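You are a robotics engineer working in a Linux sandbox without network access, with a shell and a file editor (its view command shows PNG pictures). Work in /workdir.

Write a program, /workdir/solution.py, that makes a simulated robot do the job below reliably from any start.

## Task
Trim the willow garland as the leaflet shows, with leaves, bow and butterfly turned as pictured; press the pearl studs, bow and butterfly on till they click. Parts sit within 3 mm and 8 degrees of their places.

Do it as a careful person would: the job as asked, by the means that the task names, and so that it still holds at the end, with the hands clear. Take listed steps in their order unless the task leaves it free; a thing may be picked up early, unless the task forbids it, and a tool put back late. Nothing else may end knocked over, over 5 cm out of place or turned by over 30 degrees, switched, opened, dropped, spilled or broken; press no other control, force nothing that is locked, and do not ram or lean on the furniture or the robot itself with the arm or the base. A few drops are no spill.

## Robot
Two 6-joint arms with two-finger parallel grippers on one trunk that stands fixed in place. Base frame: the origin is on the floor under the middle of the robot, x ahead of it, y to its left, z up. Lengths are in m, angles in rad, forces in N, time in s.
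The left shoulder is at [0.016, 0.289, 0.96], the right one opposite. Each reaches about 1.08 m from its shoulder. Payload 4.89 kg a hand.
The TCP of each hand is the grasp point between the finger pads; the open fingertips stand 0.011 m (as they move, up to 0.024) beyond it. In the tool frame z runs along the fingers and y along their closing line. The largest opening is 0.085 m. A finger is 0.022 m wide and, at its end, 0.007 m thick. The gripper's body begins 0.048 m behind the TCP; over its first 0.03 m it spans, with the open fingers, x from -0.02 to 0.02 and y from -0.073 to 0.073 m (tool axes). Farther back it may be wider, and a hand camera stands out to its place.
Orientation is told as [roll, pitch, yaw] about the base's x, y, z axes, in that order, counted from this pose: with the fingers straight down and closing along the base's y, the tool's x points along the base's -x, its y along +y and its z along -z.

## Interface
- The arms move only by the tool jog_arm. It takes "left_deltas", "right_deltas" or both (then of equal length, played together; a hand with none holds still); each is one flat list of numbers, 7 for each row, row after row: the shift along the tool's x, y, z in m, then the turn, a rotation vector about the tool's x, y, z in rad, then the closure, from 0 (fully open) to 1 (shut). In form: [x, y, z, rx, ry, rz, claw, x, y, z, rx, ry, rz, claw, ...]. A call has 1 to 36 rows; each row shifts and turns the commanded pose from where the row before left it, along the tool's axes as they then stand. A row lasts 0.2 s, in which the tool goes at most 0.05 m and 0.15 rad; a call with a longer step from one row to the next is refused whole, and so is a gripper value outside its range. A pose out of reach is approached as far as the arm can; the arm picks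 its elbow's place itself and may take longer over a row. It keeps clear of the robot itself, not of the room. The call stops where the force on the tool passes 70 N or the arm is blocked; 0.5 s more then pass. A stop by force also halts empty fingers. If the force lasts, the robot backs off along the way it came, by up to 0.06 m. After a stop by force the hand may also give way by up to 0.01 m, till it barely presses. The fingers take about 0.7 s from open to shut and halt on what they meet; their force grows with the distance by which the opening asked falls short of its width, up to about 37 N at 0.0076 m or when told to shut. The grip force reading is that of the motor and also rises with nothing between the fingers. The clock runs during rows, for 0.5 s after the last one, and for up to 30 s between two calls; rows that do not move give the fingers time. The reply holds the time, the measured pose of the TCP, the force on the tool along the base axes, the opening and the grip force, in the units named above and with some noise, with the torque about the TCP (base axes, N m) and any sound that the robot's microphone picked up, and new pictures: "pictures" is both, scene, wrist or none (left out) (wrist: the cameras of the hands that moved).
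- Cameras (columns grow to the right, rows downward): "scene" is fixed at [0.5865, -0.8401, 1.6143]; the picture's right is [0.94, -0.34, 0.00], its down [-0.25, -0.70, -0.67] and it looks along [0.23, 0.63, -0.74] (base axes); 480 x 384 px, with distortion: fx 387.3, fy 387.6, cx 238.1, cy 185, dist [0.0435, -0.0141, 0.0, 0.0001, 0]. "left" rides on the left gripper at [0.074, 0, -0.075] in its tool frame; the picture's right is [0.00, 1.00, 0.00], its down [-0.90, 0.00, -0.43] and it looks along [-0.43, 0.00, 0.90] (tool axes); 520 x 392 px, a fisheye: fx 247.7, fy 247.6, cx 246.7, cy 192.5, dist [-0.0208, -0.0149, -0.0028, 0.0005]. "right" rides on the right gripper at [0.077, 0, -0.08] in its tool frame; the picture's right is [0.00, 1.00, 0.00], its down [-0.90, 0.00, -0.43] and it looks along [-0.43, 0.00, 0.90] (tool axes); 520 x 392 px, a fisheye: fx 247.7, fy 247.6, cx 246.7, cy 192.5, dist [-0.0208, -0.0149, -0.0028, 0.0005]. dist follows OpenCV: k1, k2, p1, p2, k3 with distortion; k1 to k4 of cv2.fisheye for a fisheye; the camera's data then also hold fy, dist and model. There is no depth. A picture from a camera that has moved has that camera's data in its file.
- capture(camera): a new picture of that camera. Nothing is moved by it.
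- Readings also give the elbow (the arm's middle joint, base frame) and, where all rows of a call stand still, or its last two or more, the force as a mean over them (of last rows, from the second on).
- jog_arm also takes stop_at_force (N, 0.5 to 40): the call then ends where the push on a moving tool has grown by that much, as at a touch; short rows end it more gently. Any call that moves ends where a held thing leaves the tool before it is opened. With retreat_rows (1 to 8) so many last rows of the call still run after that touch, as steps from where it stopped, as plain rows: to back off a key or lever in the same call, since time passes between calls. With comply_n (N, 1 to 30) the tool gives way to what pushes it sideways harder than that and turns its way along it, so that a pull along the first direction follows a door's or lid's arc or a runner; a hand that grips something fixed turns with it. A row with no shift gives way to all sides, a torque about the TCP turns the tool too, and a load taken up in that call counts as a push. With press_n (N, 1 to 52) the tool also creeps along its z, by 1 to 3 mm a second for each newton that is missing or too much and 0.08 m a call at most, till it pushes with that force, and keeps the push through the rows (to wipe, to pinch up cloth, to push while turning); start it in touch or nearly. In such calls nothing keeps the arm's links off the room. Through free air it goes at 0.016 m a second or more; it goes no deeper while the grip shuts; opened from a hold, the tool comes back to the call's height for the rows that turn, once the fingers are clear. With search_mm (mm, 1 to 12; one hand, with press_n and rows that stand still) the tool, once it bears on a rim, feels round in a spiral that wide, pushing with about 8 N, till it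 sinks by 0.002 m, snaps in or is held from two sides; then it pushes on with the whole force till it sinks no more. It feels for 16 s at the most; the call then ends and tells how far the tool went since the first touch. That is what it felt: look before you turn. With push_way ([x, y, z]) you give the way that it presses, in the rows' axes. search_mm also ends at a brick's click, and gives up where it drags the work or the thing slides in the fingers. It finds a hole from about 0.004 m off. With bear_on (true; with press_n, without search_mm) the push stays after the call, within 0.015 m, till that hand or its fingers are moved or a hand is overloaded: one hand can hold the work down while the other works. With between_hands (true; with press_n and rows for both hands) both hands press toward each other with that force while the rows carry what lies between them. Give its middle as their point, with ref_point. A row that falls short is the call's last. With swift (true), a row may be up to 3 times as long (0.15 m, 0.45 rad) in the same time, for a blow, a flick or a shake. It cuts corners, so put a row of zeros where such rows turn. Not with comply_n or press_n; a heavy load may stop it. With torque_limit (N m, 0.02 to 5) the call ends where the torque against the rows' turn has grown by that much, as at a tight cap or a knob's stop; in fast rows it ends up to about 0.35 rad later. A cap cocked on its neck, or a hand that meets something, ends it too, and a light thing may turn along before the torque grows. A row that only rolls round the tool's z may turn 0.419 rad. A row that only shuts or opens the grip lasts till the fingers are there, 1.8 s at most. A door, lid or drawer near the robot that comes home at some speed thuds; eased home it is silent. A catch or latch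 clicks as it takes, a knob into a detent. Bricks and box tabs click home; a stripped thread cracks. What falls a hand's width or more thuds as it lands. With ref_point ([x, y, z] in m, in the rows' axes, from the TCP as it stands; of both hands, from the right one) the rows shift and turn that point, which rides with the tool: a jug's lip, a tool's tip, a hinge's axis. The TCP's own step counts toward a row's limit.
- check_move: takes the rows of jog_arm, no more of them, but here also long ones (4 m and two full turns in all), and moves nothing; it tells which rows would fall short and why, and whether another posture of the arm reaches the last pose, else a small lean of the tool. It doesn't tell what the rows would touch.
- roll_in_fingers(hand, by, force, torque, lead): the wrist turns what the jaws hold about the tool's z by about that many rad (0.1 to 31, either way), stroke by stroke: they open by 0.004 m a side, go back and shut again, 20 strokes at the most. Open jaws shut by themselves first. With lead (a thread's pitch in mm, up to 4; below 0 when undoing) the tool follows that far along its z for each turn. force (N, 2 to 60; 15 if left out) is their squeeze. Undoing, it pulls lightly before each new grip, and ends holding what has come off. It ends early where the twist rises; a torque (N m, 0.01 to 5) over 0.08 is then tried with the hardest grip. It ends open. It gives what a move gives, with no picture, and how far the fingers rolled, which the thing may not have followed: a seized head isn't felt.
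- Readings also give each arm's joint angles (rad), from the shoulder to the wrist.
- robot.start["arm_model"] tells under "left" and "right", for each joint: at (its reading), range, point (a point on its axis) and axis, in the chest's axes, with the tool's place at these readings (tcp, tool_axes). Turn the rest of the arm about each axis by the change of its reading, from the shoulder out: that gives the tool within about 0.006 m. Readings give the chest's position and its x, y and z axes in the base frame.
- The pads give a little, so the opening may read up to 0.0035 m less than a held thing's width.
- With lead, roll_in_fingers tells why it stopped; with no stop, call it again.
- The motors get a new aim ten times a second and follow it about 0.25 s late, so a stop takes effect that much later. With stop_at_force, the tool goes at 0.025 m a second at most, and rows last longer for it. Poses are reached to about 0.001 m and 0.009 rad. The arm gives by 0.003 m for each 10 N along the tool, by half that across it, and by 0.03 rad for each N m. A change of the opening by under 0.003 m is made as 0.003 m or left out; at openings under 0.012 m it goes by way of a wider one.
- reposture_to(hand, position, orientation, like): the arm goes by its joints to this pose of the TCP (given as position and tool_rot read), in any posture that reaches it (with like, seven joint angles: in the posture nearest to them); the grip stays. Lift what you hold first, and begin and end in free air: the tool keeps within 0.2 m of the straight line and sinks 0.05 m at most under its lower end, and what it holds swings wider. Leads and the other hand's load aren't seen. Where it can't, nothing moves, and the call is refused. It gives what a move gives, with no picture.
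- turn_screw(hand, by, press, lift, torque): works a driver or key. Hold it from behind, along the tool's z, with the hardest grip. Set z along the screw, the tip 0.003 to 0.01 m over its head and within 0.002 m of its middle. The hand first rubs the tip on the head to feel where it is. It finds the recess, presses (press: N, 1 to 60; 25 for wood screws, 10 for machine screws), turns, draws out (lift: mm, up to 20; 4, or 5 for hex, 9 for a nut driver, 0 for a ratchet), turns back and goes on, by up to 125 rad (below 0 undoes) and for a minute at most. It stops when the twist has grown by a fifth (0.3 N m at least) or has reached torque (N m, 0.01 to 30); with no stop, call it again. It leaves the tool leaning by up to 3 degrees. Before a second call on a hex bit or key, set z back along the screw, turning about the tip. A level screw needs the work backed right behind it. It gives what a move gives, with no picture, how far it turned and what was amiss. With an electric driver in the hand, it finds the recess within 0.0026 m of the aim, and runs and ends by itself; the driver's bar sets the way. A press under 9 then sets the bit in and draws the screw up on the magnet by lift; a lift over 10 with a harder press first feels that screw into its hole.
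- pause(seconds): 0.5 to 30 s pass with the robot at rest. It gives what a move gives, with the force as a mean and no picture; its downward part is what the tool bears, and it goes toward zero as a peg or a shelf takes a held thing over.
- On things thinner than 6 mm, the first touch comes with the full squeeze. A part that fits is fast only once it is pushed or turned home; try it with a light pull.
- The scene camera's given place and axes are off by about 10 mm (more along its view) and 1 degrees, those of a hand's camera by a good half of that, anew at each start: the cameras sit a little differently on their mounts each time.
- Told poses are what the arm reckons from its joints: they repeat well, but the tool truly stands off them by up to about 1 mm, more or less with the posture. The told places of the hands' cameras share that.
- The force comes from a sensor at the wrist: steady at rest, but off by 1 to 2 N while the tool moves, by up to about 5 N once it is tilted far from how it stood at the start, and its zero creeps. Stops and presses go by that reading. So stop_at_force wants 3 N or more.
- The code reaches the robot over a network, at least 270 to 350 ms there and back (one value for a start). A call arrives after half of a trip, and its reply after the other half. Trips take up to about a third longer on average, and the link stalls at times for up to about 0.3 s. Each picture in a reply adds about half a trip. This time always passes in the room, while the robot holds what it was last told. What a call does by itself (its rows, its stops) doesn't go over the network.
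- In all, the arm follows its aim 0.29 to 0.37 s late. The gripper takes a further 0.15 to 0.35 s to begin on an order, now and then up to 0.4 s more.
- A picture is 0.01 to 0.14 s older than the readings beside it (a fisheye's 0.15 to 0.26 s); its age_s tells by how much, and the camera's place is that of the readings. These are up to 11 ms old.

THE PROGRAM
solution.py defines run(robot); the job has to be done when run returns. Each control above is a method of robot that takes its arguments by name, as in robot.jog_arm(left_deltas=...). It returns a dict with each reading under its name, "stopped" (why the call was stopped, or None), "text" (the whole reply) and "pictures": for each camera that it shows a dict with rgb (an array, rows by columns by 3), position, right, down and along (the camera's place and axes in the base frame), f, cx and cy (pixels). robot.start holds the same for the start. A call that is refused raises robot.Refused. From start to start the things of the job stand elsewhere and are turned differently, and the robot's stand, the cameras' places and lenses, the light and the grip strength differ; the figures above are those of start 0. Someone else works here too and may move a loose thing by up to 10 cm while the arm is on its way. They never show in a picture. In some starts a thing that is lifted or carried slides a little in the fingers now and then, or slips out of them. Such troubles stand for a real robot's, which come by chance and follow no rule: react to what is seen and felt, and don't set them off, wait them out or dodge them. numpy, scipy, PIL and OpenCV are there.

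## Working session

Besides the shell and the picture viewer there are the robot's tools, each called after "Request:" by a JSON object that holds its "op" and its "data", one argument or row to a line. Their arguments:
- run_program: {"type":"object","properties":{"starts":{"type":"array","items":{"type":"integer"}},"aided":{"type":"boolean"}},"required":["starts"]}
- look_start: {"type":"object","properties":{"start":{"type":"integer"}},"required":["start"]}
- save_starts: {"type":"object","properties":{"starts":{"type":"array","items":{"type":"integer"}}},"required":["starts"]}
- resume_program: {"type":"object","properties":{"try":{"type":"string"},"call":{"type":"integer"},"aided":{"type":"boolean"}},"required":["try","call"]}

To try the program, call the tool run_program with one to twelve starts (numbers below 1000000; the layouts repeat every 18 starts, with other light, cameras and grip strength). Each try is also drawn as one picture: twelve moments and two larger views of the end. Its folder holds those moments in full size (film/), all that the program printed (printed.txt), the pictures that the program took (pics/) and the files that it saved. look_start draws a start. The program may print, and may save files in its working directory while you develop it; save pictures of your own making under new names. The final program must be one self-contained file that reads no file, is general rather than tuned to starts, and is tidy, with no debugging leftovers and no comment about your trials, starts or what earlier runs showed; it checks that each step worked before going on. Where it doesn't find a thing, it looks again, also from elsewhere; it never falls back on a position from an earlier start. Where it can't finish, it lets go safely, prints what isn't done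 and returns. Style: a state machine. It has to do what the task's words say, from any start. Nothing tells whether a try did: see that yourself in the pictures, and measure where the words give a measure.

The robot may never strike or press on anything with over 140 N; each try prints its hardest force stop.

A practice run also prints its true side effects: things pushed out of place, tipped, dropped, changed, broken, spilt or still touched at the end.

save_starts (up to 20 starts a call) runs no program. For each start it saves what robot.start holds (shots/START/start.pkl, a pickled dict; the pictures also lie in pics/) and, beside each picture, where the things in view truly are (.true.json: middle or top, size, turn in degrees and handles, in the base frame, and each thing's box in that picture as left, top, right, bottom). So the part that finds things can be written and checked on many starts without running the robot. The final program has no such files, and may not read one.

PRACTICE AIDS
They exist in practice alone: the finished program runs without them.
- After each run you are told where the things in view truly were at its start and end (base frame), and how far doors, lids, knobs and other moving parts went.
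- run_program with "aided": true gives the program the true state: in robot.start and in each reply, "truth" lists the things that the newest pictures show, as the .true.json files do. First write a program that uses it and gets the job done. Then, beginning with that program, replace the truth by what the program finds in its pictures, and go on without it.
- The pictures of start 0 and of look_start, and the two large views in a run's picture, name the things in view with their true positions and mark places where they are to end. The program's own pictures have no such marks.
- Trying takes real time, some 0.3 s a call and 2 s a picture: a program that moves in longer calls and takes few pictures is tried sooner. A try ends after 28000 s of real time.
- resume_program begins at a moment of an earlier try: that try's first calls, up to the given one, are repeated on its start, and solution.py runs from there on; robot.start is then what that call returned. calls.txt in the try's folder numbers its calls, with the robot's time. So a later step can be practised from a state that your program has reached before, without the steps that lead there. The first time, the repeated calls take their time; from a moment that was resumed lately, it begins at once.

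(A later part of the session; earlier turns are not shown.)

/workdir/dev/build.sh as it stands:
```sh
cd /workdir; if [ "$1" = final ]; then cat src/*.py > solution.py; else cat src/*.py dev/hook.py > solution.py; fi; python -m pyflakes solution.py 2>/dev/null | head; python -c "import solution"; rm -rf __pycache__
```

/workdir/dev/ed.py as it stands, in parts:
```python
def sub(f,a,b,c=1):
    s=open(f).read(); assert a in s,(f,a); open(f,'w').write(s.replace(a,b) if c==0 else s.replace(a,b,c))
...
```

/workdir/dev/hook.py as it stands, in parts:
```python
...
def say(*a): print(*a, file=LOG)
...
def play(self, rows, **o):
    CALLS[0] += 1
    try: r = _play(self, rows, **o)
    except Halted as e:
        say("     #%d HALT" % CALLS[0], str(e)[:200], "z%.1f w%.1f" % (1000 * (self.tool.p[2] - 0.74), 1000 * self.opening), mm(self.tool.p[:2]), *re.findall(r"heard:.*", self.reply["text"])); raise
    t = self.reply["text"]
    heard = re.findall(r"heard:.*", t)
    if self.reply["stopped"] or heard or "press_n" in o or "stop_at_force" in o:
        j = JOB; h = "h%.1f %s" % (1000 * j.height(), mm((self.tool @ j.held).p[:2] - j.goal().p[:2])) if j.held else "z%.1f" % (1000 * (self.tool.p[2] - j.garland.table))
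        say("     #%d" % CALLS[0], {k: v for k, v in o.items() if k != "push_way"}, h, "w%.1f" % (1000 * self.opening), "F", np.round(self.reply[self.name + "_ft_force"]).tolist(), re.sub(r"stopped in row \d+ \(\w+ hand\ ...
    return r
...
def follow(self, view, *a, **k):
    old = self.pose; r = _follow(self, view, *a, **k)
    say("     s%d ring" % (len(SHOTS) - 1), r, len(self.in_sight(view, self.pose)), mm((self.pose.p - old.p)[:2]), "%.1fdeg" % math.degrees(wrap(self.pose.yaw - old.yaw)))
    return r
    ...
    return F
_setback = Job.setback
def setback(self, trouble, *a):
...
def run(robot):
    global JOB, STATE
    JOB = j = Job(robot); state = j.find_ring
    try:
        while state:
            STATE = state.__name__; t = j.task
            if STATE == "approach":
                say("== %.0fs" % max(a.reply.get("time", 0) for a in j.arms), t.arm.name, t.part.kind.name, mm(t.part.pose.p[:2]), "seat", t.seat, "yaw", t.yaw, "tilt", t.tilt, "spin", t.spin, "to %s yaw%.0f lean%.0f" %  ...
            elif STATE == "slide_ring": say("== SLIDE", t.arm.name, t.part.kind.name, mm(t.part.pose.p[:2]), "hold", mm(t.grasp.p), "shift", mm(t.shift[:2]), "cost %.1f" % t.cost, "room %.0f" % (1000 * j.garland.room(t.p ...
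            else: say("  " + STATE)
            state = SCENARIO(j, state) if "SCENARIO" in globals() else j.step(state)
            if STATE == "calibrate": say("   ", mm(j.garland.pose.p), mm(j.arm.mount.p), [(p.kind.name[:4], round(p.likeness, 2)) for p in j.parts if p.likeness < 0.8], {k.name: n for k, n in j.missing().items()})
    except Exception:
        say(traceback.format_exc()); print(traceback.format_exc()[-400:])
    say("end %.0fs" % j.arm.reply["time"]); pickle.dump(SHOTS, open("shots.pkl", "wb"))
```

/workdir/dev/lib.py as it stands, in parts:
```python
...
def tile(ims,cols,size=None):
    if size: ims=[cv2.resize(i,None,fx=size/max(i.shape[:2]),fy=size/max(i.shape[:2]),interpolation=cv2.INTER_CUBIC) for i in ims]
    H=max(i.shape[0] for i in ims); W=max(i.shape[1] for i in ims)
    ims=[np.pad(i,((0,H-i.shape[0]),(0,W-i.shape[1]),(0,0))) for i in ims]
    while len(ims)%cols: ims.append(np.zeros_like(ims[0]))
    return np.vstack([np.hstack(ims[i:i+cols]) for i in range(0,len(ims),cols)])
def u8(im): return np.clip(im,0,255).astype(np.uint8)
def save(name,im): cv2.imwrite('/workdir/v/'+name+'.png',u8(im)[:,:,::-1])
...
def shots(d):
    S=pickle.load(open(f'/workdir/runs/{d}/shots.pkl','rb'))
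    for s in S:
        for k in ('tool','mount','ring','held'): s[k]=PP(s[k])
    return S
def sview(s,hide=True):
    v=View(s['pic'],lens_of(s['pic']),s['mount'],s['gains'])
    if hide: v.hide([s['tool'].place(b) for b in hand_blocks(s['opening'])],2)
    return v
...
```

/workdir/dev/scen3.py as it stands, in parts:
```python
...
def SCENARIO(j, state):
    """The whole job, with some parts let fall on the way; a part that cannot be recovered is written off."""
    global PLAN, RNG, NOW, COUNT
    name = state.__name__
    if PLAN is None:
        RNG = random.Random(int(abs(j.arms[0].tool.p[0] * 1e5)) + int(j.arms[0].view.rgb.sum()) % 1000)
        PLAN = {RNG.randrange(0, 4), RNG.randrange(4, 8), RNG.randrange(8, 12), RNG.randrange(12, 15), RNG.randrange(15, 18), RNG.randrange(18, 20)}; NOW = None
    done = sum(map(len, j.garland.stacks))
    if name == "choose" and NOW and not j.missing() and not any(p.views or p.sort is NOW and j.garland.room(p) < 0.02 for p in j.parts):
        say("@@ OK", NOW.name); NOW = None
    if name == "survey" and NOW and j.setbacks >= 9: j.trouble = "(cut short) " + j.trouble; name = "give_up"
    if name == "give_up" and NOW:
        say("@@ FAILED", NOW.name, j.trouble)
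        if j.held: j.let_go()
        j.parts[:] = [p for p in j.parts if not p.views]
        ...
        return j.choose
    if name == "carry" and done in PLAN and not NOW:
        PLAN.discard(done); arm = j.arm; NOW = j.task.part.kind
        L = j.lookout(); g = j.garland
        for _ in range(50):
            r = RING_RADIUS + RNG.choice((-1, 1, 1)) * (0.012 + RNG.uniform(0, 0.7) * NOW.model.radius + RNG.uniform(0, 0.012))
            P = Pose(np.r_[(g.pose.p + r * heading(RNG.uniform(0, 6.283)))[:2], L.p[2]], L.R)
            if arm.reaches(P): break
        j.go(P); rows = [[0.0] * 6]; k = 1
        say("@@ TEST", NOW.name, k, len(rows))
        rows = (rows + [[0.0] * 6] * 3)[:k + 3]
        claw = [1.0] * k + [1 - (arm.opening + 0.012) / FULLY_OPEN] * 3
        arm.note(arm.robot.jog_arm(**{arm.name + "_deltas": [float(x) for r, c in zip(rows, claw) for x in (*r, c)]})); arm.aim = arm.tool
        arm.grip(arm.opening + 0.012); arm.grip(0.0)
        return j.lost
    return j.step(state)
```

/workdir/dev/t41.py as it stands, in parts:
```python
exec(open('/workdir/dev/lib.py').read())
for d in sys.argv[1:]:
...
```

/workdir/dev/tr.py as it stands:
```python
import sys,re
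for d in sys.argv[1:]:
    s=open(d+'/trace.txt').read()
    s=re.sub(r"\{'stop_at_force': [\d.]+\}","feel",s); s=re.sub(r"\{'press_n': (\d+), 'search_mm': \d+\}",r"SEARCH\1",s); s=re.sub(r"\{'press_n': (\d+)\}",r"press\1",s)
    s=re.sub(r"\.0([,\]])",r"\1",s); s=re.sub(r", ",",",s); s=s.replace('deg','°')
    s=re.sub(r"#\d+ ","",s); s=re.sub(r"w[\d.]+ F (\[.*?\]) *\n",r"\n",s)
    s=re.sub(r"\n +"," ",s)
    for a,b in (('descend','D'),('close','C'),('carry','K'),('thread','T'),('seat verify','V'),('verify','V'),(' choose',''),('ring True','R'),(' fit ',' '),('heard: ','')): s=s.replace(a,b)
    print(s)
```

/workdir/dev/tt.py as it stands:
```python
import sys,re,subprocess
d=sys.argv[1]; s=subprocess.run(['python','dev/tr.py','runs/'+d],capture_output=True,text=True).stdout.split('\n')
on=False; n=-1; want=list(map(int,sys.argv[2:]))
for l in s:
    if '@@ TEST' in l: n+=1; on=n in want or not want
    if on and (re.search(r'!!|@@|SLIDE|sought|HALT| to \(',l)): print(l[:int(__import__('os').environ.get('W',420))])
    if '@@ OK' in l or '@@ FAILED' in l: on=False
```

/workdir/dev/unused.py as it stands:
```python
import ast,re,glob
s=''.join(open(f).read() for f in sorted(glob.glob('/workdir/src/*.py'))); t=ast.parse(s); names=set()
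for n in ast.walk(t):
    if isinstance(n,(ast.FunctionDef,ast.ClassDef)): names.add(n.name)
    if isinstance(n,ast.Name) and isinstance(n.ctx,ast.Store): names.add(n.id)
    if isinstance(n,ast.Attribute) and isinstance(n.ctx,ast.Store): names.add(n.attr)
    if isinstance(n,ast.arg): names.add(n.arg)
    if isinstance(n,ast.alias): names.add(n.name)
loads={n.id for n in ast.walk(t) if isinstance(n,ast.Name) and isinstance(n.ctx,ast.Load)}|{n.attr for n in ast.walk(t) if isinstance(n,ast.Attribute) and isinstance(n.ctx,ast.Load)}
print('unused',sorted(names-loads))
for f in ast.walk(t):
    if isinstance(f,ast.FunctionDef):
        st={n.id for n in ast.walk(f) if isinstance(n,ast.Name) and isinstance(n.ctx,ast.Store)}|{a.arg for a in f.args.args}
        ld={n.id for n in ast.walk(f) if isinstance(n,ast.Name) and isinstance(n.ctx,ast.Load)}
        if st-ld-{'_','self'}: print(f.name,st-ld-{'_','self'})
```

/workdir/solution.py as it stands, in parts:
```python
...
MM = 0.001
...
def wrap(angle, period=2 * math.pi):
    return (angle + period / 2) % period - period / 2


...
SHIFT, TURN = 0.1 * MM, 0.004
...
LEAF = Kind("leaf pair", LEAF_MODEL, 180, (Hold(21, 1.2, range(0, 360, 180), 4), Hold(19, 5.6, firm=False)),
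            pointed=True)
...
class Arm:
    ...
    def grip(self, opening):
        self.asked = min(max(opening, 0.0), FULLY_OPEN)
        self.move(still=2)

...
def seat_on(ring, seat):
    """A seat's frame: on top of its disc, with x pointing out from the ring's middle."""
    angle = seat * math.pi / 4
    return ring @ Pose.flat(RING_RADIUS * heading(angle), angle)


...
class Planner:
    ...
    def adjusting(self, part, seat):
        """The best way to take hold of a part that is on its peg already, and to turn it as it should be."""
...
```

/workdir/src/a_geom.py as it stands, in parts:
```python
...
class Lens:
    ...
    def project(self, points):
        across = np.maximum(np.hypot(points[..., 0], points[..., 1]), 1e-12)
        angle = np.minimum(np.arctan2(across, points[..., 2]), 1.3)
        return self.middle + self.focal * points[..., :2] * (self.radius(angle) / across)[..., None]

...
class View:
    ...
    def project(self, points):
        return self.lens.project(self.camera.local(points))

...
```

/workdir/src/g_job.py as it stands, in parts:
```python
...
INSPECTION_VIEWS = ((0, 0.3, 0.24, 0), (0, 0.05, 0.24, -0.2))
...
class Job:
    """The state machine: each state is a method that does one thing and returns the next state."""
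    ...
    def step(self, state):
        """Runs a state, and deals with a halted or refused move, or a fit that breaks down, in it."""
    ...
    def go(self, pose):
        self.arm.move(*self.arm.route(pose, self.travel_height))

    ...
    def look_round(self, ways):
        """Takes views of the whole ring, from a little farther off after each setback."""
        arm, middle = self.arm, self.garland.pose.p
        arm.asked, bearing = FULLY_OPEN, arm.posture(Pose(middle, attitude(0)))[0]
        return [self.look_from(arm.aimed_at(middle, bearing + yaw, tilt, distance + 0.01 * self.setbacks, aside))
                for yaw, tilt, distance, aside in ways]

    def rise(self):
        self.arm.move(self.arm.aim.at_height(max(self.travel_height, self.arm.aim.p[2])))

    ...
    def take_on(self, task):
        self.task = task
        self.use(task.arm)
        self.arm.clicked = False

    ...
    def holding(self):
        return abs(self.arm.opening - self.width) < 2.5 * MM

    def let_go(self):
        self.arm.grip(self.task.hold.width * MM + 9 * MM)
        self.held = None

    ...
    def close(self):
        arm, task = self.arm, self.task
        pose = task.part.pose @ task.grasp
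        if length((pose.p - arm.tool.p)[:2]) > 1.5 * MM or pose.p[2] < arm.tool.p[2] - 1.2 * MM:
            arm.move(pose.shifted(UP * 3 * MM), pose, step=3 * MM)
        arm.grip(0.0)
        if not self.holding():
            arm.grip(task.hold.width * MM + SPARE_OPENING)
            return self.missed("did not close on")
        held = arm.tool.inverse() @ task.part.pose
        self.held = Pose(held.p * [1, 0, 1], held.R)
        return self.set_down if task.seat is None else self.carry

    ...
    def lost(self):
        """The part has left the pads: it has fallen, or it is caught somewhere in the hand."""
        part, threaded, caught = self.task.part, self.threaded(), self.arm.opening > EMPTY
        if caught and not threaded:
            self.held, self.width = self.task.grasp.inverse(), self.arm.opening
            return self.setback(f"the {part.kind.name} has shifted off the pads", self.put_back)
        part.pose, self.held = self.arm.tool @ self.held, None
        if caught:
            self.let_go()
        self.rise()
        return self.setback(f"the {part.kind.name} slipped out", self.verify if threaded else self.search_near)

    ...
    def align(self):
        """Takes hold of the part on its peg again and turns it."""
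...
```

```bash
cd /workdir; python - <<'E'
exec(open('dev/ed.py').read())
f='src/g_job.py'
sub(f,'''        arm.grip(0.0)
        if not self.holding():
            arm.grip(task.hold''','''        arm.grip(0.0)
        self.width = task.hold.width * MM
        if not self.holding():
            arm.grip(task.hold''')
sub(f,'''                self.let_go()
        return self.inspect if''','''                self.let_go()
        self.rise()
        return self.inspect if''')
f='dev/hook.py'
sub(f,'''_setback = Job.setback''','''_covered = covered
def covered(views, kind, seat, g):
    L = _covered(views, kind, seat, g); say("     leaf%d %.2f %.1fdeg" % (seat, L.likeness, math.degrees(wrap(L.pose.yaw - seat_on(g.pose, seat).yaw))))
    return L
_setback = Job.setback''')
sub(f,'''            elif STATE == "slide_ring"''','''            elif STATE == "align": say("== ALIGN", t.arm.name, t.part.kind.name, "seat", t.seat, "offset", t.hold.offset, "yaw", t.yaw, "tilt", t.tilt, "cost %.1f" % t.cost)
            elif STATE == "slide_ring"''')
sub(f,'''"press_n" in o or "stop_at_force" in o:''','''"press_n" in o or "stop_at_force" in o or "torque_limit" in o:''')
s=open('dev/scen3.py').read()
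s=s.replace('''        j.go(P); rows''','''        try: j.go(P)
        except Halted: return j.lost
        rows''')
s=s.replace('''PLAN = {RNG.randrange(0, 4), RNG.randrange(4, 8), RNG.randrange(8, 12), RNG.randrange(12, 15), RNG.randrange(15, 18), RNG.randrange(18, 20)}; NOW = None''',
 '''PLAN = {RNG.randrange(0, 4), RNG.randrange(4, 6), RNG.randrange(6, 12), RNG.randrange(12, 18)}; NOW = None; COUNT = 0''')
s=s.replace('''    return j.step(state)
''','''    if name == "inspect" and not COUNT:
        COUNT = 1; g = j.garland
        for view in j.look_round(INSPECTION_VIEWS): g.follow(view)
        for seat in RNG.sample((1, 3, 5, 7), 2):
            if len(g.stacks[seat]) < 3: continue
            leaf = covered([view], LEAF, seat, g); t = j.planner.adjusting(leaf, seat)
            if not t: say("@@ NOTASK", seat); continue
            t.spin += RNG.choice((-1, 1)) * RNG.randrange(9, 32); say("@@ TURN", seat, t.spin, t.arm.name, t.hold.offset, t.yaw)
            j.take_on(t); j.align()
    return j.step(state)
''')
open('dev/scen4.py','w').write(s)
E
cat src/*.py dev/hook.py dev/scen4.py > solution.py; python -c "import solution"; rm -rf __pycache__; python dev/unused.py; awk 'length>118' src/*.py; sh dev/par.sh dev/t17.py 2>&1 | cut -c1-220 | head -30
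```

```text
unused ['_', '__call__', '__init__', '__matmul__', 'numpy']
paint {'colour'}
1 found [4, 2, 2, 2, 2, 1, 1, 6] 0s
   l3 l1 r5 r7 r6 l2 l2 l1 l3 r6 r5 r7 r6 r5 [r pear t20 1.01,-0.17>0.87,-0.23] r7 l2 l3 l1 l4 [r butt t20 1.04,-0.31>0.90,-0.29] r0t14 1s
2 found [4, 2, 2, 2, 2, 1, 1, 6] 0s
   [l leaf t0 0.64,0.26>0.83,-0.06] l3 r1t14 [r leaf t20 1.05,-0.46>0.89,-0.29] r7t8 r5 r6 l2 l1t8 l2 l3 r7t8 r6 r5t8 r6 r5 [r pear t-36 1.08,-0.30>0.90,-0.31] r7t8 l3 l1t8 l2 l4 r0t14 2s
3 found [4, 2, 2, 2, 2, 1, 1, 6] 0s
   l3 l1 r7 r5 r6 l2 l2 l1 l3 r7t8 r5 [r yell t20 1.02,-0.30>0.92,-0.40] r6 r6 r7t8 r5 l3 l2 l1 l4 [r butt t0 0.89,-0.29>0.91,-0.36] r0t8 5s
4 found [4, 2, 2, 2, 2, 1, 1, 6] 0s
   l3 r1 r5 r7 r6 l2 l2 r1 [r purp t28 1.04,-0.41>0.79,-0.38] r7 r5 r6 l3 l2 l1 l3 r7t14 r6 r5 r0 l4 3s
5 found [4, 2, 2, 2, 2, 1, 1, 6] 0s
   [l leaf t0 0.64,0.28>0.72,0.20] r1 r7 r5 l3 l2 r6t8 r5 r7 r6 l2 r1 l3 l2 l1t8 l3 r7t14 r5 r6 [r butt t28 1.05,-0.33>0.91,-0.41] r0 l4 1s
6 found [4, 2, 2, 2, 2, 1, 1, 6] 0s
   [l yell t0 0.80,0.15>0.74,0.20] l1 l3 r5 r7 r6t14 l2 l3 l2 l1 r6 r5 r7t8 r5 r6 r7t8 r3 l1 l2 l4 [r butt t0 0.91,-0.44>0.85,-0.42] r0t8 4s
7 found [4, 2, 2, 2, 2, 1, 1, 7] 0s
   [r purp t0 0.81,-0.17>0.79,-0.23] r7 r5 l1 l3 l2 r6 r5 r6t8 r7 r3 l2 l1 l2 l1 r3 r7t14 r6 r5 r0t8 l4 3s
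8 found [4, 2, 2, 2, 2, 1, 1, 6] 0s
   l1 l3 r5 r7 r6 l2 l2 l1 l3 r7 [r yell t28 1.07,-0.37>0.88,-0.27] r5 r6 r5 r6 r7t8 r3 l1 l2 l4 r0t8 3s
9 found [4, 2, 2, 2, 2, 1, 1, 6] 0s
   l1 l3 r5 r7 r6 l2 l1 l2 r3 [r pink t20 1.02,-0.34>0.95,-0.35] r5 r6 [r purp t14 1.00,-0.22>0.91,-0.35] r7 r5 r6 r7t8 l1 l3 l2 l4 r0t8 1s
12 found [4, 2, 2, 2, 2, 1, 1, 6] 0s
   r3 [r leaf t28 1.08,-0.48>0.81,-0.32] r5 r7 r1 r6 l2 l3 l2t8 r1 [r purp t14 1.02,-0.39>0.81,-0.32] r6 r5 r7 r6 r5 r3 r7t8 l2 l1 l4 r0t8 3s
13 found [4, 2, 2, 2, 2, 1, 1, 9] 0s
   [r yell t0 0.87,-0.16>0.79,-0.23] r7 r5 l1 l3 l2 r6t14 r5 r7 r6 l3 l2 l1 l1 l2 r3 r7t14 r6 r5 [r butt t0 0.95,-0.34>0.88,-0.35] r0t8 l4 5s
15 found [4, 2, 2, 2, 2, 1, 1, 6] 0s
   [r yell t0 0.88,-0.20>0.85,-0.28] r5 r7t8 l3 [l leaf t0 0.63,0.26>0.83,-0.06] r1t14 r6 l2 l1t8 l2 l3 r7t8 [r pink t14 1.02,-0.38>0.91,-0.37] r5 r6 [r pear t28 1.08,-0.29>0.90,-0.31] r7t8 r6 r5 l1t8 l3 l2 l4 [r butt t1
```

Request:
{"op": "run_program", "data": {
  "starts": [68,72,76,78]
}}

```text
start 68: the program ran to its end; ended at 2133 s after 662 calls; force stops 0; side effects: none; picture: runs/019_start68/film.png
truly, at the start (base frame, m): willow ring middle [0.799, -0.017, 0.772], turned -83.0 degrees; leaf pair middle [0.619, 0.146, 0.745], turned -73.0 degrees; leaf pair middle [0.603, 0.326, 0.745], turned 111.0 degrees; leaf pair middle [0.703, -0.253, 0.745], turned -79.0 degrees; leaf pair middle [0.684, -0.357, 0.745], turned 110.0 degrees; lace frill middle [0.95, 0.448, 0.745], turned -70.0 degrees; lace frill middle [0.771, -0.461, 0.745], turned 151.0 degrees; pink wooden flower middle [0.927, 0.252, 0.745], turned -156.0 degrees; pink wooden flower middle [0.794, -0.331, 0.745], turned 22.0 degrees; yellow wooden flower middle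 [0.967, -0.321, 0.745], turned -97.0 degrees; yellow wooden flower middle [0.718, 0.321, 0.745], turned 124.0 degrees; purple wooden flower middle [0.873, -0.283, 0.745], turned 128.0 degrees; purple wooden flower middle [0.687, 0.245, 0.745], turned -128.0 degrees; pearl stud middle [0.569, 0.207, 0.749], turned -137.0 degrees; pearl stud middle [0.961, -0.405, 0.749], turned -82.0 degrees; pearl stud middle [0.856, -0.385, 0.749], turned -74.0 degrees
truly, at the end (base frame, m): 
Setback: the leaf pair slipped out
Setback: the ring was in the way of the overturned leaf pair
Setback: the overturned leaf pair had to be set straight
Setback: the overturned leaf pair had to be set straight
Setback: the overturned leaf pair had to be set straight
Setback: the overturned leaf pair had to be set straight
Setback: the overturned leaf pair had to be set straight
Setback: the overturned leaf pair had to be set straight
Setback: the overturned leaf pair had to be set straight
Setback: the overturned leaf pair had to be set straight
Setback: the overturned leaf pair had to be set straight
Setback: the overturned leaf pair had to be set straight
Setback: the overturned leaf pair had to be set straight
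Setback: the overturned leaf pair had to be set straight
Setback: the lace frill slipped out
Setback: the lace frill had to be set straight
Setback: the pearl stud slipped out
Setback: the ring was in the way of the pearl stud
Setback: the fingers did not close on the pearl stud
Setback: the bow slipped out
Setback: the fingers did not come down round the bow
Setback: the fingers did not close on the bow
Setback: the fingers did not close on the bow
Setback: the fingers did not close on the bow
Setback: the fingers did not come down round the bow
Setback: no bow was found within reach
Setback: the leaf pair on seat 1 has been turned
Setback: the leaf pair on seat 1 has been turned
Setback: the leaf pair on seat 1 has been turned
Setback: the leaf pair on seat 1 has been turned
Setback: the leaf pair on seat 1 has been turned
Setback: the leaf pair on seat 1 has been turned
Setback: the leaf pair on seat 1 has been turned
Not done: turning the leaf pair on seat 1 straight, turning the leaf pair on seat 7 straight

start 72: the program ran to its end; ended at 1791 s after 564 calls; force stops 0; side effects: none; picture: runs/019_start72/film.png
truly, at the start (base frame, m): willow ring middle [0.794, -0.095, 0.772], turned -77.0 degrees; leaf pair middle [0.618, 0.02, 0.745], turned 44.0 degrees; leaf pair middle [0.585, 0.12, 0.745], turned 104.0 degrees; leaf pair middle [0.712, -0.31, 0.745], turned -56.0 degrees; leaf pair middle [0.738, -0.478, 0.745], turned -58.0 degrees; lace frill middle [0.666, 0.257, 0.745], turned -70.0 degrees; lace frill middle [0.955, -0.534, 0.745], turned 158.0 degrees; pink wooden flower middle [0.694, 0.079, 0.745], turned -66.0 degrees; pink wooden flower middle [0.957, -0.293, 0.745], turned 172.0 degrees; yellow wooden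 flower middle [0.772, -0.139, 0.745], turned -70.0 degrees; yellow wooden flower middle [0.817, 0.12, 0.745], turned 4.0 degrees; purple wooden flower middle [0.847, -0.43, 0.745], turned -43.0 degrees; purple wooden flower middle [0.829, 0.296, 0.745], turned -104.0 degrees; pearl stud middle [0.858, 0.164, 0.749], turned 45.0 degrees; pearl stud middle [1.008, -0.257, 0.749], turned 34.0 degrees; pearl stud middle [0.785, -0.564, 0.749], turned -147.0 degrees
truly, at the end (base frame, m): willow ring middle [0.73, -0.155, 0.772], turned -50.0 degrees; leaf pair middle [0.74, -0.051, 0.779], turned 19.0 degrees; leaf pair middle [0.625, -0.146, 0.779], turned 111.0 degrees; leaf pair middle [0.834, -0.165, 0.779], turned -54.0 degrees; leaf pair middle [0.72, -0.26, 0.779], turned 83.0 degrees; lace frill middle [0.663, -0.075, 0.779], turned 169.0 degrees; lace frill middle [0.797, -0.236, 0.779], turned -154.0 degrees; pink wooden flower middle [0.626, -0.146, 0.79], turned -27.0 degrees; pink wooden flower middle [0.721, -0.26, 0.79], turned -160.0 degrees; yellow wooden flower middle [0.797, -0.236, 0.79], turned 6.0 degrees; yellow wooden flower middle [0.663, -0.075, 0.79], turned -53.0 degrees; purple wooden flower middle [0.834, -0.164, 0.79], turned -43.0 degrees; purple wooden flower middle [0.739, -0.051, 0.79], turned -137.0 degrees; pearl stud middle [0.663, -0.075, 0.804], turned 65.0 degrees; pearl stud middle [0.834, -0.165, 0.804], turned 68.0 degrees; pearl stud middle [0.797, -0.236, 0.804], turned -87.0 degrees
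Setback: the leaf pair slipped out
Setback: the lace frill slipped out
Setback: the overturned lace frill has shifted off the pads
Setback: the overturned lace frill had to be set straight
Setback: the ring was in the way of the overturned lace frill
Setback: the overturned lace frill had to be set straight
Setback: the purple flower slipped out
Setback: the pearl stud slipped out
Setback: the lying pearl stud has moved
Setback: the ring was in the way of the lying pearl stud
Setback: the ring was in the way of the lying pearl stud
Setback: the ring was in the way of the lying pearl stud
Setback: the ring was in the way of the lying pearl stud
Setback: the ring was in the way of the lying pearl stud
Setback: no pearl stud was found within reach
Setback: the leaf pair on seat 7 has been turned
Setback: the step was broken off (stopped in row 2 (right hand): the held thing left the tool; the commanded pose is now the measured one)
Setback: the leaf pair on seat 1 has been turned
Setback: the leaf pair on seat 1 has been turned
Setback: the leaf pair on seat 1 has been turned
Setback: the leaf pair on seat 1 has been turned
Setback: the leaf pair on seat 1 has been turned
Setback: the leaf pair on seat 7 has been turned
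Setback: the leaf pair on seat 3 has been turned
Setback: the leaf pair on seat 1 has been turned
Giving up: the leaf pair on seat 1 has been turned
Not done: turning the leaf pair on seat 1 straight, turning the leaf pair on seat 3 straight, turning the leaf pair on seat 7 straight

start 76: the program ran to its end; ended at 1434 s after 462 calls; force stops 0; side effects: none; picture: runs/019_start76/film.png
truly, at the start (base frame, m): willow ring middle [0.794, -0.095, 0.772], turned -79.0 degrees; leaf pair middle [0.614, 0.071, 0.745], turned -81.0 degrees; leaf pair middle [0.583, 0.181, 0.745], turned -156.0 degrees; leaf pair middle [0.728, -0.339, 0.745], turned -66.0 degrees; leaf pair middle [0.737, -0.563, 0.745], turned 136.0 degrees; lace frill middle [0.701, 0.258, 0.745], turned -64.0 degrees; lace frill middle [0.79, -0.452, 0.745], turned -82.0 degrees; pink wooden flower middle [0.694, 0.079, 0.745], turned -66.0 degrees; pink wooden flower middle [0.931, -0.301, 0.745], turned 118.0 degrees; yellow wooden flower middle [0.792, -0.278, 0.745], turned -64.0 degrees; yellow wooden flower middle [0.905, 0.335, 0.745], turned -117.0 degrees; purple wooden flower middle [1.045, -0.405, 0.745], turned -63.0 degrees; purple wooden flower middle [0.726, 0.14, 0.745], turned -51.0 degrees; pearl stud middle [0.824, 0.263, 0.749], turned 120.0 degrees; pearl stud middle [0.955, -0.437, 0.749], turned 100.0 degrees; pearl stud middle [1.014, -0.309, 0.749], turned -161.0 degrees
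truly, at the end (base frame, m): willow ring middle [0.81, -0.14, 0.772], turned -104.0 degrees; leaf pair middle [0.9, -0.085, 0.779], turned -149.0 degrees; leaf pair middle [0.756, -0.05, 0.779], turned 102.0 degrees; leaf pair middle [0.864, -0.229, 0.779], turned -154.0 degrees; leaf pair middle [0.721, -0.193, 0.779], turned 36.0 degrees; lace frill middle [0.801, -0.107, 0.745], turned 99.0 degrees; lace frill middle [0.785, -0.241, 0.779], turned -84.0 degrees; pink wooden flower middle [0.756, -0.049, 0.79], turned -127.0 degrees; pink wooden flower middle [0.721, -0.193, 0.79], turned 101.0 degrees; yellow wooden flower middle [0.785, -0.241, 0.79], turned -165.0 degrees; purple wooden flower middle [0.865, -0.229, 0.79], turned -176.0 degrees; purple wooden flower middle [0.9, -0.085, 0.79], turned 154.0 degrees; pearl stud middle [0.738, -0.156, 0.747], turned -70.0 degrees; pearl stud middle [0.785, -0.241, 0.804], turned 115.0 degrees; pearl stud middle [0.864, -0.23, 0.804], turned -169.0 degrees; pearl stud middle [0.756, -0.049, 0.804], turned 37.0 degrees
Setback: the leaf pair slipped out
Setback: the overturned leaf pair had to be set straight
Setback: the overturned leaf pair had to be set straight
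Setback: the overturned leaf pair had to be set straight
Setback: the fingers did not close on the leaf pair
Setback: the lace frill slipped out
Setback: the fingers did not close on the overturned lace frill
Setback: the fingers did not close on the overturned lace frill
Setback: the fingers did not close on the overturned lace frill
Setback: the fingers did not close on the overturned lace frill
Setback: the purple flower slipped out
Setback: the overturned purple flower had to be set straight
Setback: the overturned purple flower had to be set straight
Setback: the pearl stud slipped out
Setback: no pearl stud was found within reach
Setback: no pearl stud was found within reach
rn self.play(rows, **options)
           ~~~~~~~~~^^^^^^^^^^^^^^^^^
  File "solution.py", line 2225, in play
    try: r = _play(self, rows, **o)
             ~~~~~^^^^^^^^^^^^^^^^^
  File "solution.py", line 837, in play
    raise Halted(stopped or "the pose is out of reach")
<run_path>.Halted: stopped in row 2 (right hand): the held thing left the tool; the commanded pose is now the measured one

start 78: the program ran to its end; ended at 1607 s after 567 calls; force stops 0; side effects: none; picture: runs/019_start78/film.png
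truly, at the start (base frame, m): willow ring middle [0.804, -0.02, 0.772], turned -90.0 degrees; leaf pair middle [0.868, 0.247, 0.745], turned 47.0 degrees; leaf pair middle [0.598, 0.226, 0.745], turned -84.0 degrees; leaf pair middle [0.689, -0.294, 0.745], turned 108.0 degrees; leaf pair middle [0.741, -0.368, 0.745], turned 54.0 degrees; lace frill middle [0.671, 0.331, 0.745], turned -79.0 degrees; lace frill middle [1.028, -0.393, 0.745], turned -137.0 degrees; pink wooden flower middle [0.816, 0.373, 0.745], turned 92.0 degrees; pink wooden flower middle [0.859, -0.309, 0.745], turned -36.0 degrees; yellow wooden flower middle [0.76, -0.217, 0.745], turned -55.0 degrees; yellow wooden flower middle [0.796, 0.146, 0.745], turned -17.0 degrees; purple wooden flower middle [0.96, -0.282, 0.745], turned -20.0 degrees; purple wooden flower middle [0.673, 0.171, 0.745], turned 167.0 degrees; pearl stud middle [0.594, 0.379, 0.749], turned -151.0 degrees; pearl stud middle [0.761, -0.475, 0.749], turned 69.0 degrees; pearl stud middle [0.956, -0.151, 0.749], turned -112.0 degrees
truly, at the end (base frame, m): willow ring middle [0.886, -0.058, 0.772], turned -59.0 degrees; leaf pair middle [0.912, 0.044, 0.779], turned 73.0 degrees; leaf pair middle [0.785, -0.033, 0.779], turned -81.0 degrees; leaf pair middle [0.861, -0.16, 0.779], turned -162.0 degrees; leaf pair middle [0.988, -0.083, 0.779], turned -19.0 degrees; lace frill middle [0.833, 0.032, 0.779], turned -83.0 degrees; lace frill middle [0.94, -0.148, 0.779], turned -104.0 degrees; pink wooden flower middle [0.785, -0.033, 0.79], turned 6.0 degrees; pink wooden flower middle [0.861, -0.16, 0.79], turned -100.0 degrees; yellow wooden flower middle [0.94, -0.148, 0.79], turned -5.0 degrees; yellow wooden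 flower middle [0.833, 0.032, 0.79], turned 57.0 degrees; purple wooden flower middle [0.988, -0.083, 0.79], turned -137.0 degrees; purple wooden flower middle [0.912, 0.044, 0.79], turned -170.0 degrees; pearl stud middle [0.832, 0.032, 0.804], turned -150.0 degrees; pearl stud middle [0.861, -0.16, 0.804], turned 155.0 degrees; pearl stud middle [0.988, -0.083, 0.804], turned -75.0 degrees
Setback: the leaf pair slipped out
Setback: the lace frill slipped out
Setback: the fingers did not come down round the yellow flower
Setback: the purple flower slipped out
Setback: the ring was in the way of the overturned purple flower
Setback: the overturned purple flower had to be set straight
Setback: the overturned purple flower had to be set straight
Setback: the pearl stud slipped out
Setback: the fingers did not close on the lying pearl stud
Setback: the fingers did not close on the lying pearl stud
Setback: the lying pearl stud had to be set straight
Setback: the lying pearl stud had to be set straight
Setback: the pearl stud has moved
Setback: the leaf pair on seat 5 has been turned
Setback: the leaf pair on seat 5 has been turned
Setback: the leaf pair on seat 5 has been turned
Setback: the leaf pair on seat 3 has been turned
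Setback: the leaf pair on seat 5 has been turned
Setback: the leaf pair on seat 5 has been turned
Setback: the leaf pair on seat 3 has been turned
Setback: the leaf pair on seat 3 has been turned
Not done: turning the leaf pair on seat 3 straight, turning the leaf pair on seat 5 straight
```

```bash
cd /workdir; for s in 78 72; do echo "### $s"; python dev/tr.py runs/019_start$s | sed -n '/@@ TURN/,$p' | cut -c1-520 | head -7; done; grep -n -A16 '@@ TURN' runs/019_start78/trace.txt | head -40 | cut -c1-200
```

```text
### 78
@@ TURN 3 21 left 40.5 180 feel z58.1  leaf5 0.95 -11.5°
@@ TURN 5 -15 right 40.5 180 feel z61.8 w33.3 F [0,-0,-0] touch s196 R 6 (3.6,-10.4) 3.4° s196 R 8 (-0,-0.0) -0.1° leaf1 0.95 -2.2° leaf3 0.90 -36.0° leaf5 0.95 -12.4° leaf7 0.95 -0.4° !! the leaf pair on seat 5 has been turned
== ALIGN right leaf pair seat 5 offset 40.5 yaw 180 tilt 0 cost 0.8 feel z58.7  inspect s198 R 6 (9.9,8.8) 1.8° s198 R 8 (0.1,-0.3) -0.0° leaf1 0.94 -0.9° leaf3 0.89 -36.7° leaf5 0.93 -16.2° leaf7 0.95 -1.8° !! the leaf pair on seat 5 has been turned
== ALIGN right leaf pair seat 5 offset 40.5 yaw 180 tilt 0 cost 0.8 feel z58.8  inspect s200 R 7 (9.4,7.5) 2.4° s200 R 8 (0.1,0.1) 0.0° leaf1 0.93 -0.5° leaf3 0.88 -37.0° leaf5 0.91 -24.7° leaf7 0.95 -2.2° !! the leaf pair on seat 5 has been turned
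== ALIGN right leaf pair seat 5 offset 40.5 yaw 180 tilt 0 cost 0.8 feel z59.0  inspect s202 R 7 (14.1,7.9) 4.8° s202 R 8 (0.5,0.0) 0.0° leaf1 0.94 -0.8° leaf3 0.88 -37.2° leaf5 0.91 -36.0° leaf7 0.96 -2.7° !! the leaf pair on seat 3 has been turned
== ALIGN left leaf pair seat 3 offset 40.5 yaw 180 tilt 0 cost 0.8 feel z57.1  inspect s204 R 7 (2.8,-7.7) 2.4° s204 R 7 (-0.3,0.3) 0.1° leaf1 0.95 -1.8° leaf3 0.90 -48.1° leaf5 0.93 -35.5° leaf7 0.98 -2.5° !! the leaf pair on seat 5 has been turned
== ALIGN right leaf pair seat 5 offset 40.5 yaw 180 tilt 0 cost 0.8 feel z58.9  inspect s206 R 7 (8.4,4.4) 4.0° s206 R 8 (0.1,-0.2) -0.0° leaf1 0.92 -1.4° leaf3 0.86 -49.4° leaf5 0.92 -47.5° leaf7 0.95 -4.3° !! the leaf pair on seat 5 has been turned
### 72
@@ TURN 3 20 left 40.5 180 feel z57.7  leaf7 0.95 1.3°
@@ TURN 7 -19 right 40.5 0 feel z59.7  {'torque_limit': 0.3} z60.3  s195 R 8 (0.6,-8.9) 3.1° s195 R 8 (0,0.1) 0.0° leaf1 0.96 -13.6° leaf3 0.86 -51.6° leaf5 0.93 0.8° leaf7 0.95 -22.5° !! the leaf pair on seat 7 has been turned
== ALIGN right leaf pair seat 7 offset 40.5 yaw 0 tilt 0 cost 0.9 feel z59.0  HALT stopped in row 2 (right hand): the held thing left the tool; the commanded pose is now the measured one z58.8 w0.0 (892.4,-230.2) !! the step was broken off (stopped in row 2 (right hand): the held thing left the tool; the commanded  back_off inspect s197 R 8 (-6.5,9.5) 3.0° s197 R 8 (-0.4,0.2) 0.0° leaf1 0.95 -12.9° leaf3 0.87 -51.0° leaf5 0.92 0.8° leaf7 0.90 -35.4° !! the leaf pair on seat 1 has been turned
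== ALIGN right leaf pair seat 1 offset 40.5 yaw 0 tilt 0 cost 0.9 feel z58.4  inspect s199 R 8 (-9.1,-9.1) 2.5° s199 R 8 (-0.2,0.1) -0.0° leaf1 0.93 -22.9° leaf3 0.86 -51.5° leaf5 0.95 0.5° leaf7 0.91 -35.6° !! the leaf pair on seat 1 has been turned
== ALIGN right leaf pair seat 1 offset 40.5 yaw 0 tilt 0 cost 0.8 feel z58.9  inspect s201 R 8 (-7.3,-6.7) 3.2° s201 R 8 (-0.1,0.3) -0.0° leaf1 0.90 -33.0° leaf3 0.88 -52.2° leaf5 0.95 0.1° leaf7 0.92 -35.5° !! the leaf pair on seat 1 has been turned
== ALIGN right leaf pair seat 1 offset 40.5 yaw 0 tilt 0 cost 0.8 feel z59.2  inspect s203 R 8 (-8.2,-4.6) 3.6° s203 R 8 (-0.2,0.2) 0.0° leaf1 0.88 -44.9° leaf3 0.87 -52.1° leaf5 0.95 0.1° leaf7 0.91 -36.2° !! the leaf pair on seat 1 has been turned
== ALIGN right leaf pair seat 1 offset 40.5 yaw 0 tilt 0 cost 0.8 feel z58.5  inspect s205 R 8 (-8.5,-3.6) 3.8° s205 R 8 (-0.1,0.2) 0.0° leaf1 0.87 -54.9° leaf3 0.87 -53.2° leaf5 0.96 -0.7° leaf7 0.93 -36.4° !! the leaf pair on seat 1 has been turned
589:@@ TURN 3 21 left 40.5 180
590-     #494 {'stop_at_force': 5.0} z58.1 w33.3 F [0.0, 1.0, 0.0] 
591-     leaf5 0.95 -11.5deg
592:@@ TURN 5 -15 right 40.5 180
593-     #500 {'stop_at_force': 5.0} z61.8 w33.3 F [0.0, -0.0, -0.0] touch
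594-     s196 ring True 6 (3.6,-10.4) 3.4deg
595-     s196 ring True 8 (-0.0,-0.0) -0.1deg
596-     leaf1 0.95 -2.2deg
597-     leaf3 0.90 -36.0deg
598-     leaf5 0.95 -12.4deg
599-     leaf7 0.95 -0.4deg
600-  !! the leaf pair on seat 5 has been turned
601-== ALIGN right leaf pair seat 5 offset 40.5 yaw 180 tilt 0 cost 0.8
602-     #505 {'stop_at_force': 5.0} z58.7 w32.5 F [0.0, -0.0, -0.0] 
603-  inspect
604-     s198 ring True 6 (9.9,8.8) 1.8deg
605-     s198 ring True 8 (0.1,-0.3) -0.0deg
606-     leaf1 0.94 -0.9deg
607-     leaf3 0.89 -36.7deg
608-     leaf5 0.93 -16.2deg
```

```bash
cd /workdir; W=480 python dev/tt.py 019_start68 0 | head -6; echo; W=350 python dev/tt.py 019_start72 3 | grep 'SLIDE\|TEST'; echo;  W=420 python dev/tt.py 019_start76 0 1 3 | head -12
```

```text
@@ TEST leaf pair 1 1 lost !! the leaf pair slipped out search_near s34 R 7 (0.4,-0.1) -0.0° s31-34 sought [overturned leaf pair 0.95 (857.4,106.8) z0 lean0 yaw159] 14s
== SLIDE right overturned leaf pair (857.4,106.8) hold (-40.1,96.8,-3.4) shift (11.3,-37.9) cost 0.0 room -44 s43 R 6 (0.4,0.3) 0.1° feel z30.8  feel z30.6  !! the ring was in the way of the overturned leaf pair search_near s47 R 6 (-1.5,-0.7) -0.8° s44-47 sought [overturned leaf pair 0.97 (856.7,106.0) z0 lean0 yaw159] 4s
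== 316s left overturned leaf pair (856.7,106.0) seat None yaw 180 tilt 0 spin 0 to (844.4,169.9) yaw-180 lean0 cost 1.1 s48 0.98 (0.2,0.6) 0.1° D feel z26.0  s49 0.96 (-0,0.3) -0.1° C set_down feel h-0.1 (0.1,0.2) w20.3 F [-1,0,2] touch !! the overturned leaf pair had to be set straight search_near s53 R 8 (0.4,0.9) -0.0° s50-53 sought [overturned leaf pair 0.98 (844.9,170.0) z0 lean0 yaw0] 13s
== 347s left overturned leaf pair (844.9,170.0) seat None yaw 0 tilt 0 spin 0 to (844.9,170.7) yaw0 lean0 cost 1.1 s54 0.98 (-0.1,-0.1) 0.1° D feel z25.3  s55 0.97 (0.1,-0.0) -0.2° C set_down feel h0.1 (-0.3,-0.1) w20.3 F [-1,-0,1] touch !! the overturned leaf pair had to be set straight search_near s59 R 8 (-0,0.2) -0.0° s56-59 sought [overturned leaf pair 0.98 (845.3,170.6) z0 lean0 yaw1] 13s
== 387s left overturned leaf pair (845.3,170.6) seat None yaw 0 tilt 0 spin 0 to (845,170.9) yaw0 lean0 cost 1.1 s60 0.98 (0,-0.1) 0.1° D feel z25.0  s61 0.97 (-0.1,0.1) -0.2° C set_down feel h0.3 (-0.2,0.1) w20.3 F [-1,0,1] touch !! the overturned leaf pair had to be set straight search_near s65 R 8 (-0.1,-0.2) 0.0° s62-65 sought [overturned leaf pair 0.98 (845.2,170.6) z0 lean0 yaw0] 10s
== 427s left overturned leaf pair (845.2,170.6) seat None yaw 0 tilt 0 spin 0 to (844.8,170.8) yaw0 lean0 cost 1.1 s66 0.98 (-0.2,0.1) 0.1° D feel z24.8  s67 0.97 (0.5,-0.2) -0.2° C set_down feel h0.2 (0.3,-0.0) w20.3 F [-1,0,1] touch !! the overturned leaf pair had to be set straight search_near s71 R 8 (0.2,-0.2) 0.0° s68-71 sought [overturned leaf pair 0.98 (845.1,170.7) z0 lean0 yaw1] 11s

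@@ TEST pearl stud 1 1 lost !! the pearl stud slipped out search_near s149 R 7 (0.5,-1.1) 0.2° s146-149 sought [lying pearl stud 0.73 (804,69.5) z40 lean45 yaw87] 31s
== SLIDE left lying pearl stud (805.4,72.4) hold (-104.8,0,-3.4) shift (-28.6,-38.9) cost 0.4 room -21 s159 R 7 (1.2,-1.1) 0.0° feel z30.4  feel z30.7  !! the ring was in the way of the lying pearl stud search_near s163 R 7 (-1,1.3) 0.9° s160-163 sought [lying pearl stud 0.68 (765.9,35.5) z37 lean31 yaw138] 34s
== SLIDE left lying pearl stud (765.9,35.5) hold (-104.8,0,-3.4) shift (29.9,-38.6) cost 0.3 room -23 s164 R 6 (-0.7,-0.1) -0.0° feel z30.7  feel z31.2  !! the ring was in the way of the lying pearl stud search_near s168 R 7 (-1.1,2.1) 0.4° s165-168 sought [lying pearl stud 0.68 (795.9,-3.9) z38 lean34 yaw139] 37s
== SLIDE left lying pearl stud (795.9,-3.9) hold (-104.8,0,-3.4) shift (-28.4,3.2) cost 0.3 room -23 s169 R 7 (-0.2,-0.5) 0.0° feel z30.5  feel z30.6  !! the ring was in the way of the lying pearl stud search_near s173 R 7 (-0.5,0.3) 0.2° s170-173 sought [lying pearl stud 0.71 (769.1,-1.7) z39 lean44 yaw92] 31s
== SLIDE left lying pearl stud (769.1,-1.7) hold (-104.8,0,-3.4) shift (49.1,6.1) cost 0.3 room -23 s174 R 7 (-0.4,0.2) -0.0° feel z30.3  feel z30.4  !! the ring was in the way of the lying pearl stud search_near s178 R 7 (-0.6,0.4) 0.2° s175-178 sought [lying pearl stud 0.74 (816.8,4.5) z40 lean42 yaw59] 33s
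== SLIDE left lying pearl stud (816.8,4.5) hold (-104.8,0,-3.4) shift (-37.5,-10.7) cost 0.3 room -23 s179 R 6 (-0.5,-0.2) 0.0° feel z30.8  feel z31.0  !! the ring was in the way of the lying pearl stud search_near s183 R 7 (-0.9,0.5) 0.2° s180-183 sought [pearl stud 0.70 (777.4,-5.5) z38 lean26 yaw0] 41s !! no pearl stud was found within reach sur

@@ TEST leaf pair 1 1 lost !! the leaf pair slipped out search_near s38 R 7 (0.7,-0.7) -0.1° s35-38 sought [overturned leaf pair 0.98 (840.7,-263.5) z0 lean0 yaw109] 13s
== 246s right overturned leaf pair (840.7,-263.5) seat None yaw 180 tilt 0 spin 0 to (796,-95.5) yaw-160 lean0 cost 1.8 s39 0.99 (-0.1,-0.2) 0.0° D feel z25.2  s40 0.98 (-0.2,-0.3) -0.1° C set_down feel h-0.1 (-0,0.3) w20.4 F [0,0,0] touch !! the overturned leaf pair had to be set straight search_near s44 R 8 (-0.4,0.1) 0.0° s41-44 sought [overturned leaf pair 0.97 (795.9,-95.9) z0 lean0 yaw20] 17s
== 313s left overturned leaf pair (795.9,-95.9) seat None yaw 0 tilt 28 spin 0 to (645,161.0) yaw60 lean108 cost 3.2 s45 0.98 (0,-0.1) 0.2° D feel z27.0  s46 0.96 (0.1,0.5) 0.2° C set_down feel h3.4 (-1,-0.6) w19.9 F [-3,-1,-2] touch !! the overturned leaf pair had to be set straight search_near s50 R 4 (-0.8,0.4) 0.2° s47-50 sought [overturned leaf pair 0.96 (675.9,114.6) z0 lean0 yaw151] 13s
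== 351s left overturned leaf pair (675.9,114.6) seat None yaw 180 tilt 28 spin 0 to (643.2,160.8) yaw-120 lean108 cost 3.2 s51 0.92 (0.3,-0.1) -0.2° D feel z27.9  s52 0.63 (1.2,-0.7) 0.3° C set_down feel h2.7 (-0.1,-0.1) w20.8 F [-2,-0,-2] touch !! the overturned leaf pair had to be set straight search_near s56 R 4 (0,-0.3) -0.1° s53-56 sought [leaf pair 0.70 (590.9,179.1) z9 lean65 yaw176] 19s
== 423s right leaf pair (590.9,179.1) seat None yaw 260 tilt -44 spin 0 to (639.7,180.3) yaw60 lean0 cost 0.6 s57 0.79 (0.5,2.7) -3.2° D feel z31.9  s58 0.63 (0.7,1.0) -1.6° C !! the fingers did not C on the leaf pair search_near s62 R 4 (-0.4,0.2) -0.1° s59-62 sought [leaf pair 0.96 (592.6,190.1) z0 lean0 yaw172] 13s
@@ OK leaf pair
@@ TEST lace frill 1 1 lost !! the lace frill slipped out search_near s80 R 8 (-0.9,-0.0) 0.2° s77-80 sought [overturned lace frill 0.67 (801.2,-107.5) z0 lean0 yaw2] 30s
== 623s right overturned lace frill (801.2,-107.5) seat None yaw 90 tilt 0 spin 0 to (788.5,-381.7) yaw-90 lean0 cost 1.1 s81 0.80 (0.5,0.3) -0.2° D feel z15.3  s82 0.79 (-0.2,-0.2) 0.1° C !! the fingers did not C on the overturned lace frill search_near s86 R 7 (0.9,0.1) -0.1° s83-86 sought 1s survey s87-100 sought [overturned lace frill 0.64 (803.2,-107.2) z0 lean0 yaw3] 43s
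== 688s right overturned lace frill (803.2,-107.2) seat None yaw 270 tilt 0 spin 0 to (691.3,-298.4) yaw110 lean0 cost 1.1 s101 0.85 (-0.3,-0.1) -0.0° D feel z15.1  s102 0.75 (-0.2,-0.7) 0.0° C !! the fingers did not C on the overturned lace frill search_near s106 R 7 (0.4,0.1) -0.0° s103-106 sought [overturned lace frill 0.67 (802.6,-107.0) z0 lean0 yaw3] 9s
== 746s right overturned lace frill (802.6,-107.0) seat None yaw 30 tilt 0 spin 0 to (691.7,-298.3) yaw-10 lean0 cost 1.1 s107 0.86 (-0.5,-0.4) -0.0° D feel z15.0  s108 0.82 (0.2,0.4) -0.0° C !! the fingers did not C on the overturned lace frill search_near s112 R 7 (-0.3,-0.2) -0.0° s109-112 sought [overturned lace frill 0.74 (802.9,-107.9) z0 lean0 yaw4] 16s
== 780s right overturned lace frill (802.9,-107.9) seat None yaw 330 tilt 0 spin 0 to (691.4,-298.4) yaw50 lean0 cost 1.1 s113 0.88 (-0.2,-0.5) -0.0° D feel z15.4  s114 0.85 (0.3,-0.1) -0.0° C !! the fingers did not C on the overturned lace frill search_near s118 R 7 (0.1,0.3) 0.0° s115-118 sought 0s survey
@@ FAILED lace frill (cut short) the fingers did not C on the overturned lace frill
```

```bash
cd /workdir; grep -n -B3 -A3 'did not close' runs/019_start76/trace.txt | grep '#' | head; head -c 700 runs/019_start76/calls.txt; python - <<'E'
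exec(open('/workdir/dev/lib.py').read())
ims=[]
S=shots('019_start76')
for i in (81,82,83,101,102,103):
    v=sview(S[i]); P=np.array([0.802,-0.107,0.75]); u,w=np.round(v.project(P)).astype(int); h=130
    im=cv2.resize(u8(np.pad(v.rgb,((h,h),(2*h,2*h),(0,0)))[w:w+2*h,u+h//2:u+7*h//2]),None,fx=1.3,fy=1.3,interpolation=cv2.INTER_CUBIC).copy()
    cv2.putText(im,str(i),(3,15),0,0.5,(255,0,0),1); ims.append(im); print(S[i]['opening'])
save('a',tile(ims,3))
E
grep -A8 'overturned lace frill (' runs/019_start72/trace.txt | grep '#\|==' | head -12 | cut -c1-200
```

```text
97-     #107 {'stop_at_force': 5.0} z31.9 w30.9 F [1.0, -2.0, 0.0] 
174-     #166 {'stop_at_force': 5.0} z15.3 w85.3 F [0.0, 0.0, 0.0] 
187-     #191 {'stop_at_force': 5.0} z15.1 w85.3 F [0.0, 0.0, 0.0] 
198-     #202 {'stop_at_force': 5.0} z15.0 w85.3 F [0.0, 0.0, -0.0] 
209-     #213 {'stop_at_force': 5.0} z15.4 w85.3 F [-0.0, 0.0, -0.0] 
1 3.1 s jog_arm
2 6.9 s jog_arm
3 10.0 s jog_arm
4 13.8 s jog_arm
5 17.9 s jog_arm
6 23.3 s jog_arm
7 28.7 s jog_arm
8 32.6 s jog_arm
9 38.7 s jog_arm
10 41.5 s jog_arm
11 44.2 s jog_arm
12 46.8 s jog_arm
13 49.6 s jog_arm
14 52.3 s jog_arm
15 78.0 s jog_arm
16 82.3 s jog_arm
17 86.1 s jog_arm
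18 90.3 s jog_arm
19 95.7 s jog_arm
20 101.0 s jog_arm
21 105.0 s jog_arm
22 112.0 s jog_arm
23 114.8 s jog_arm
24 117.5 s jog_arm
25 120.1 s jog_arm
26 122.9 s jog_arm
27 125.7 s jog_arm
28 154.0 s jog_arm
29 156.0 s jog_arm
30 158.2 s jog_arm
31 159.8 s jog_arm
32 162.0 s jog_arm
33 165.6 s jog_arm
34 169.0 s jog_arm
35 170.8 s jog_arm
36 174.6 s jog_arm
37 176.4 s jog_arm
38 178.6 s jog_arm
39 183.20.0853
0.0853
0.0853
0.0853
0.0853
0.0853
== 523s right overturned lace frill (804.1,-59.8) seat None yaw 70 tilt -14 spin 0 to (683.7,-306.2) yaw-70 lean0 cost 1.3
     #152 {'stop_at_force': 5.0} z19.5 w85.3 F [-0.0, 1.0, -0.0] 
== SLIDE left overturned lace frill (801.5,-61.9) hold (-96.8,-40.1,-3.4) shift (-3.8,35.1) cost 0.3 room 3
     #167 {'stop_at_force': 5.0} z31.0 w51.9 F [-0.0, 0.0, 0.0] 
     #169 {'stop_at_force': 20.0} z30.9 w36.8 F [-1.0, -0.0, 2.0] 
== 626s right overturned lace frill (802.0,-62.8) seat None yaw 110 tilt 28 spin 0 to (712.7,-273.8) yaw-165 lean108 cost 3.2
     #179 {'stop_at_force': 5.0} z21.9 w85.3 F [-1.0, 0.0, 2.0] 
     #184 {'stop_at_force': 4.0} h2.7 (0.4,-0.3) w73.7 F [1.0, -1.0, 2.0] touch
```

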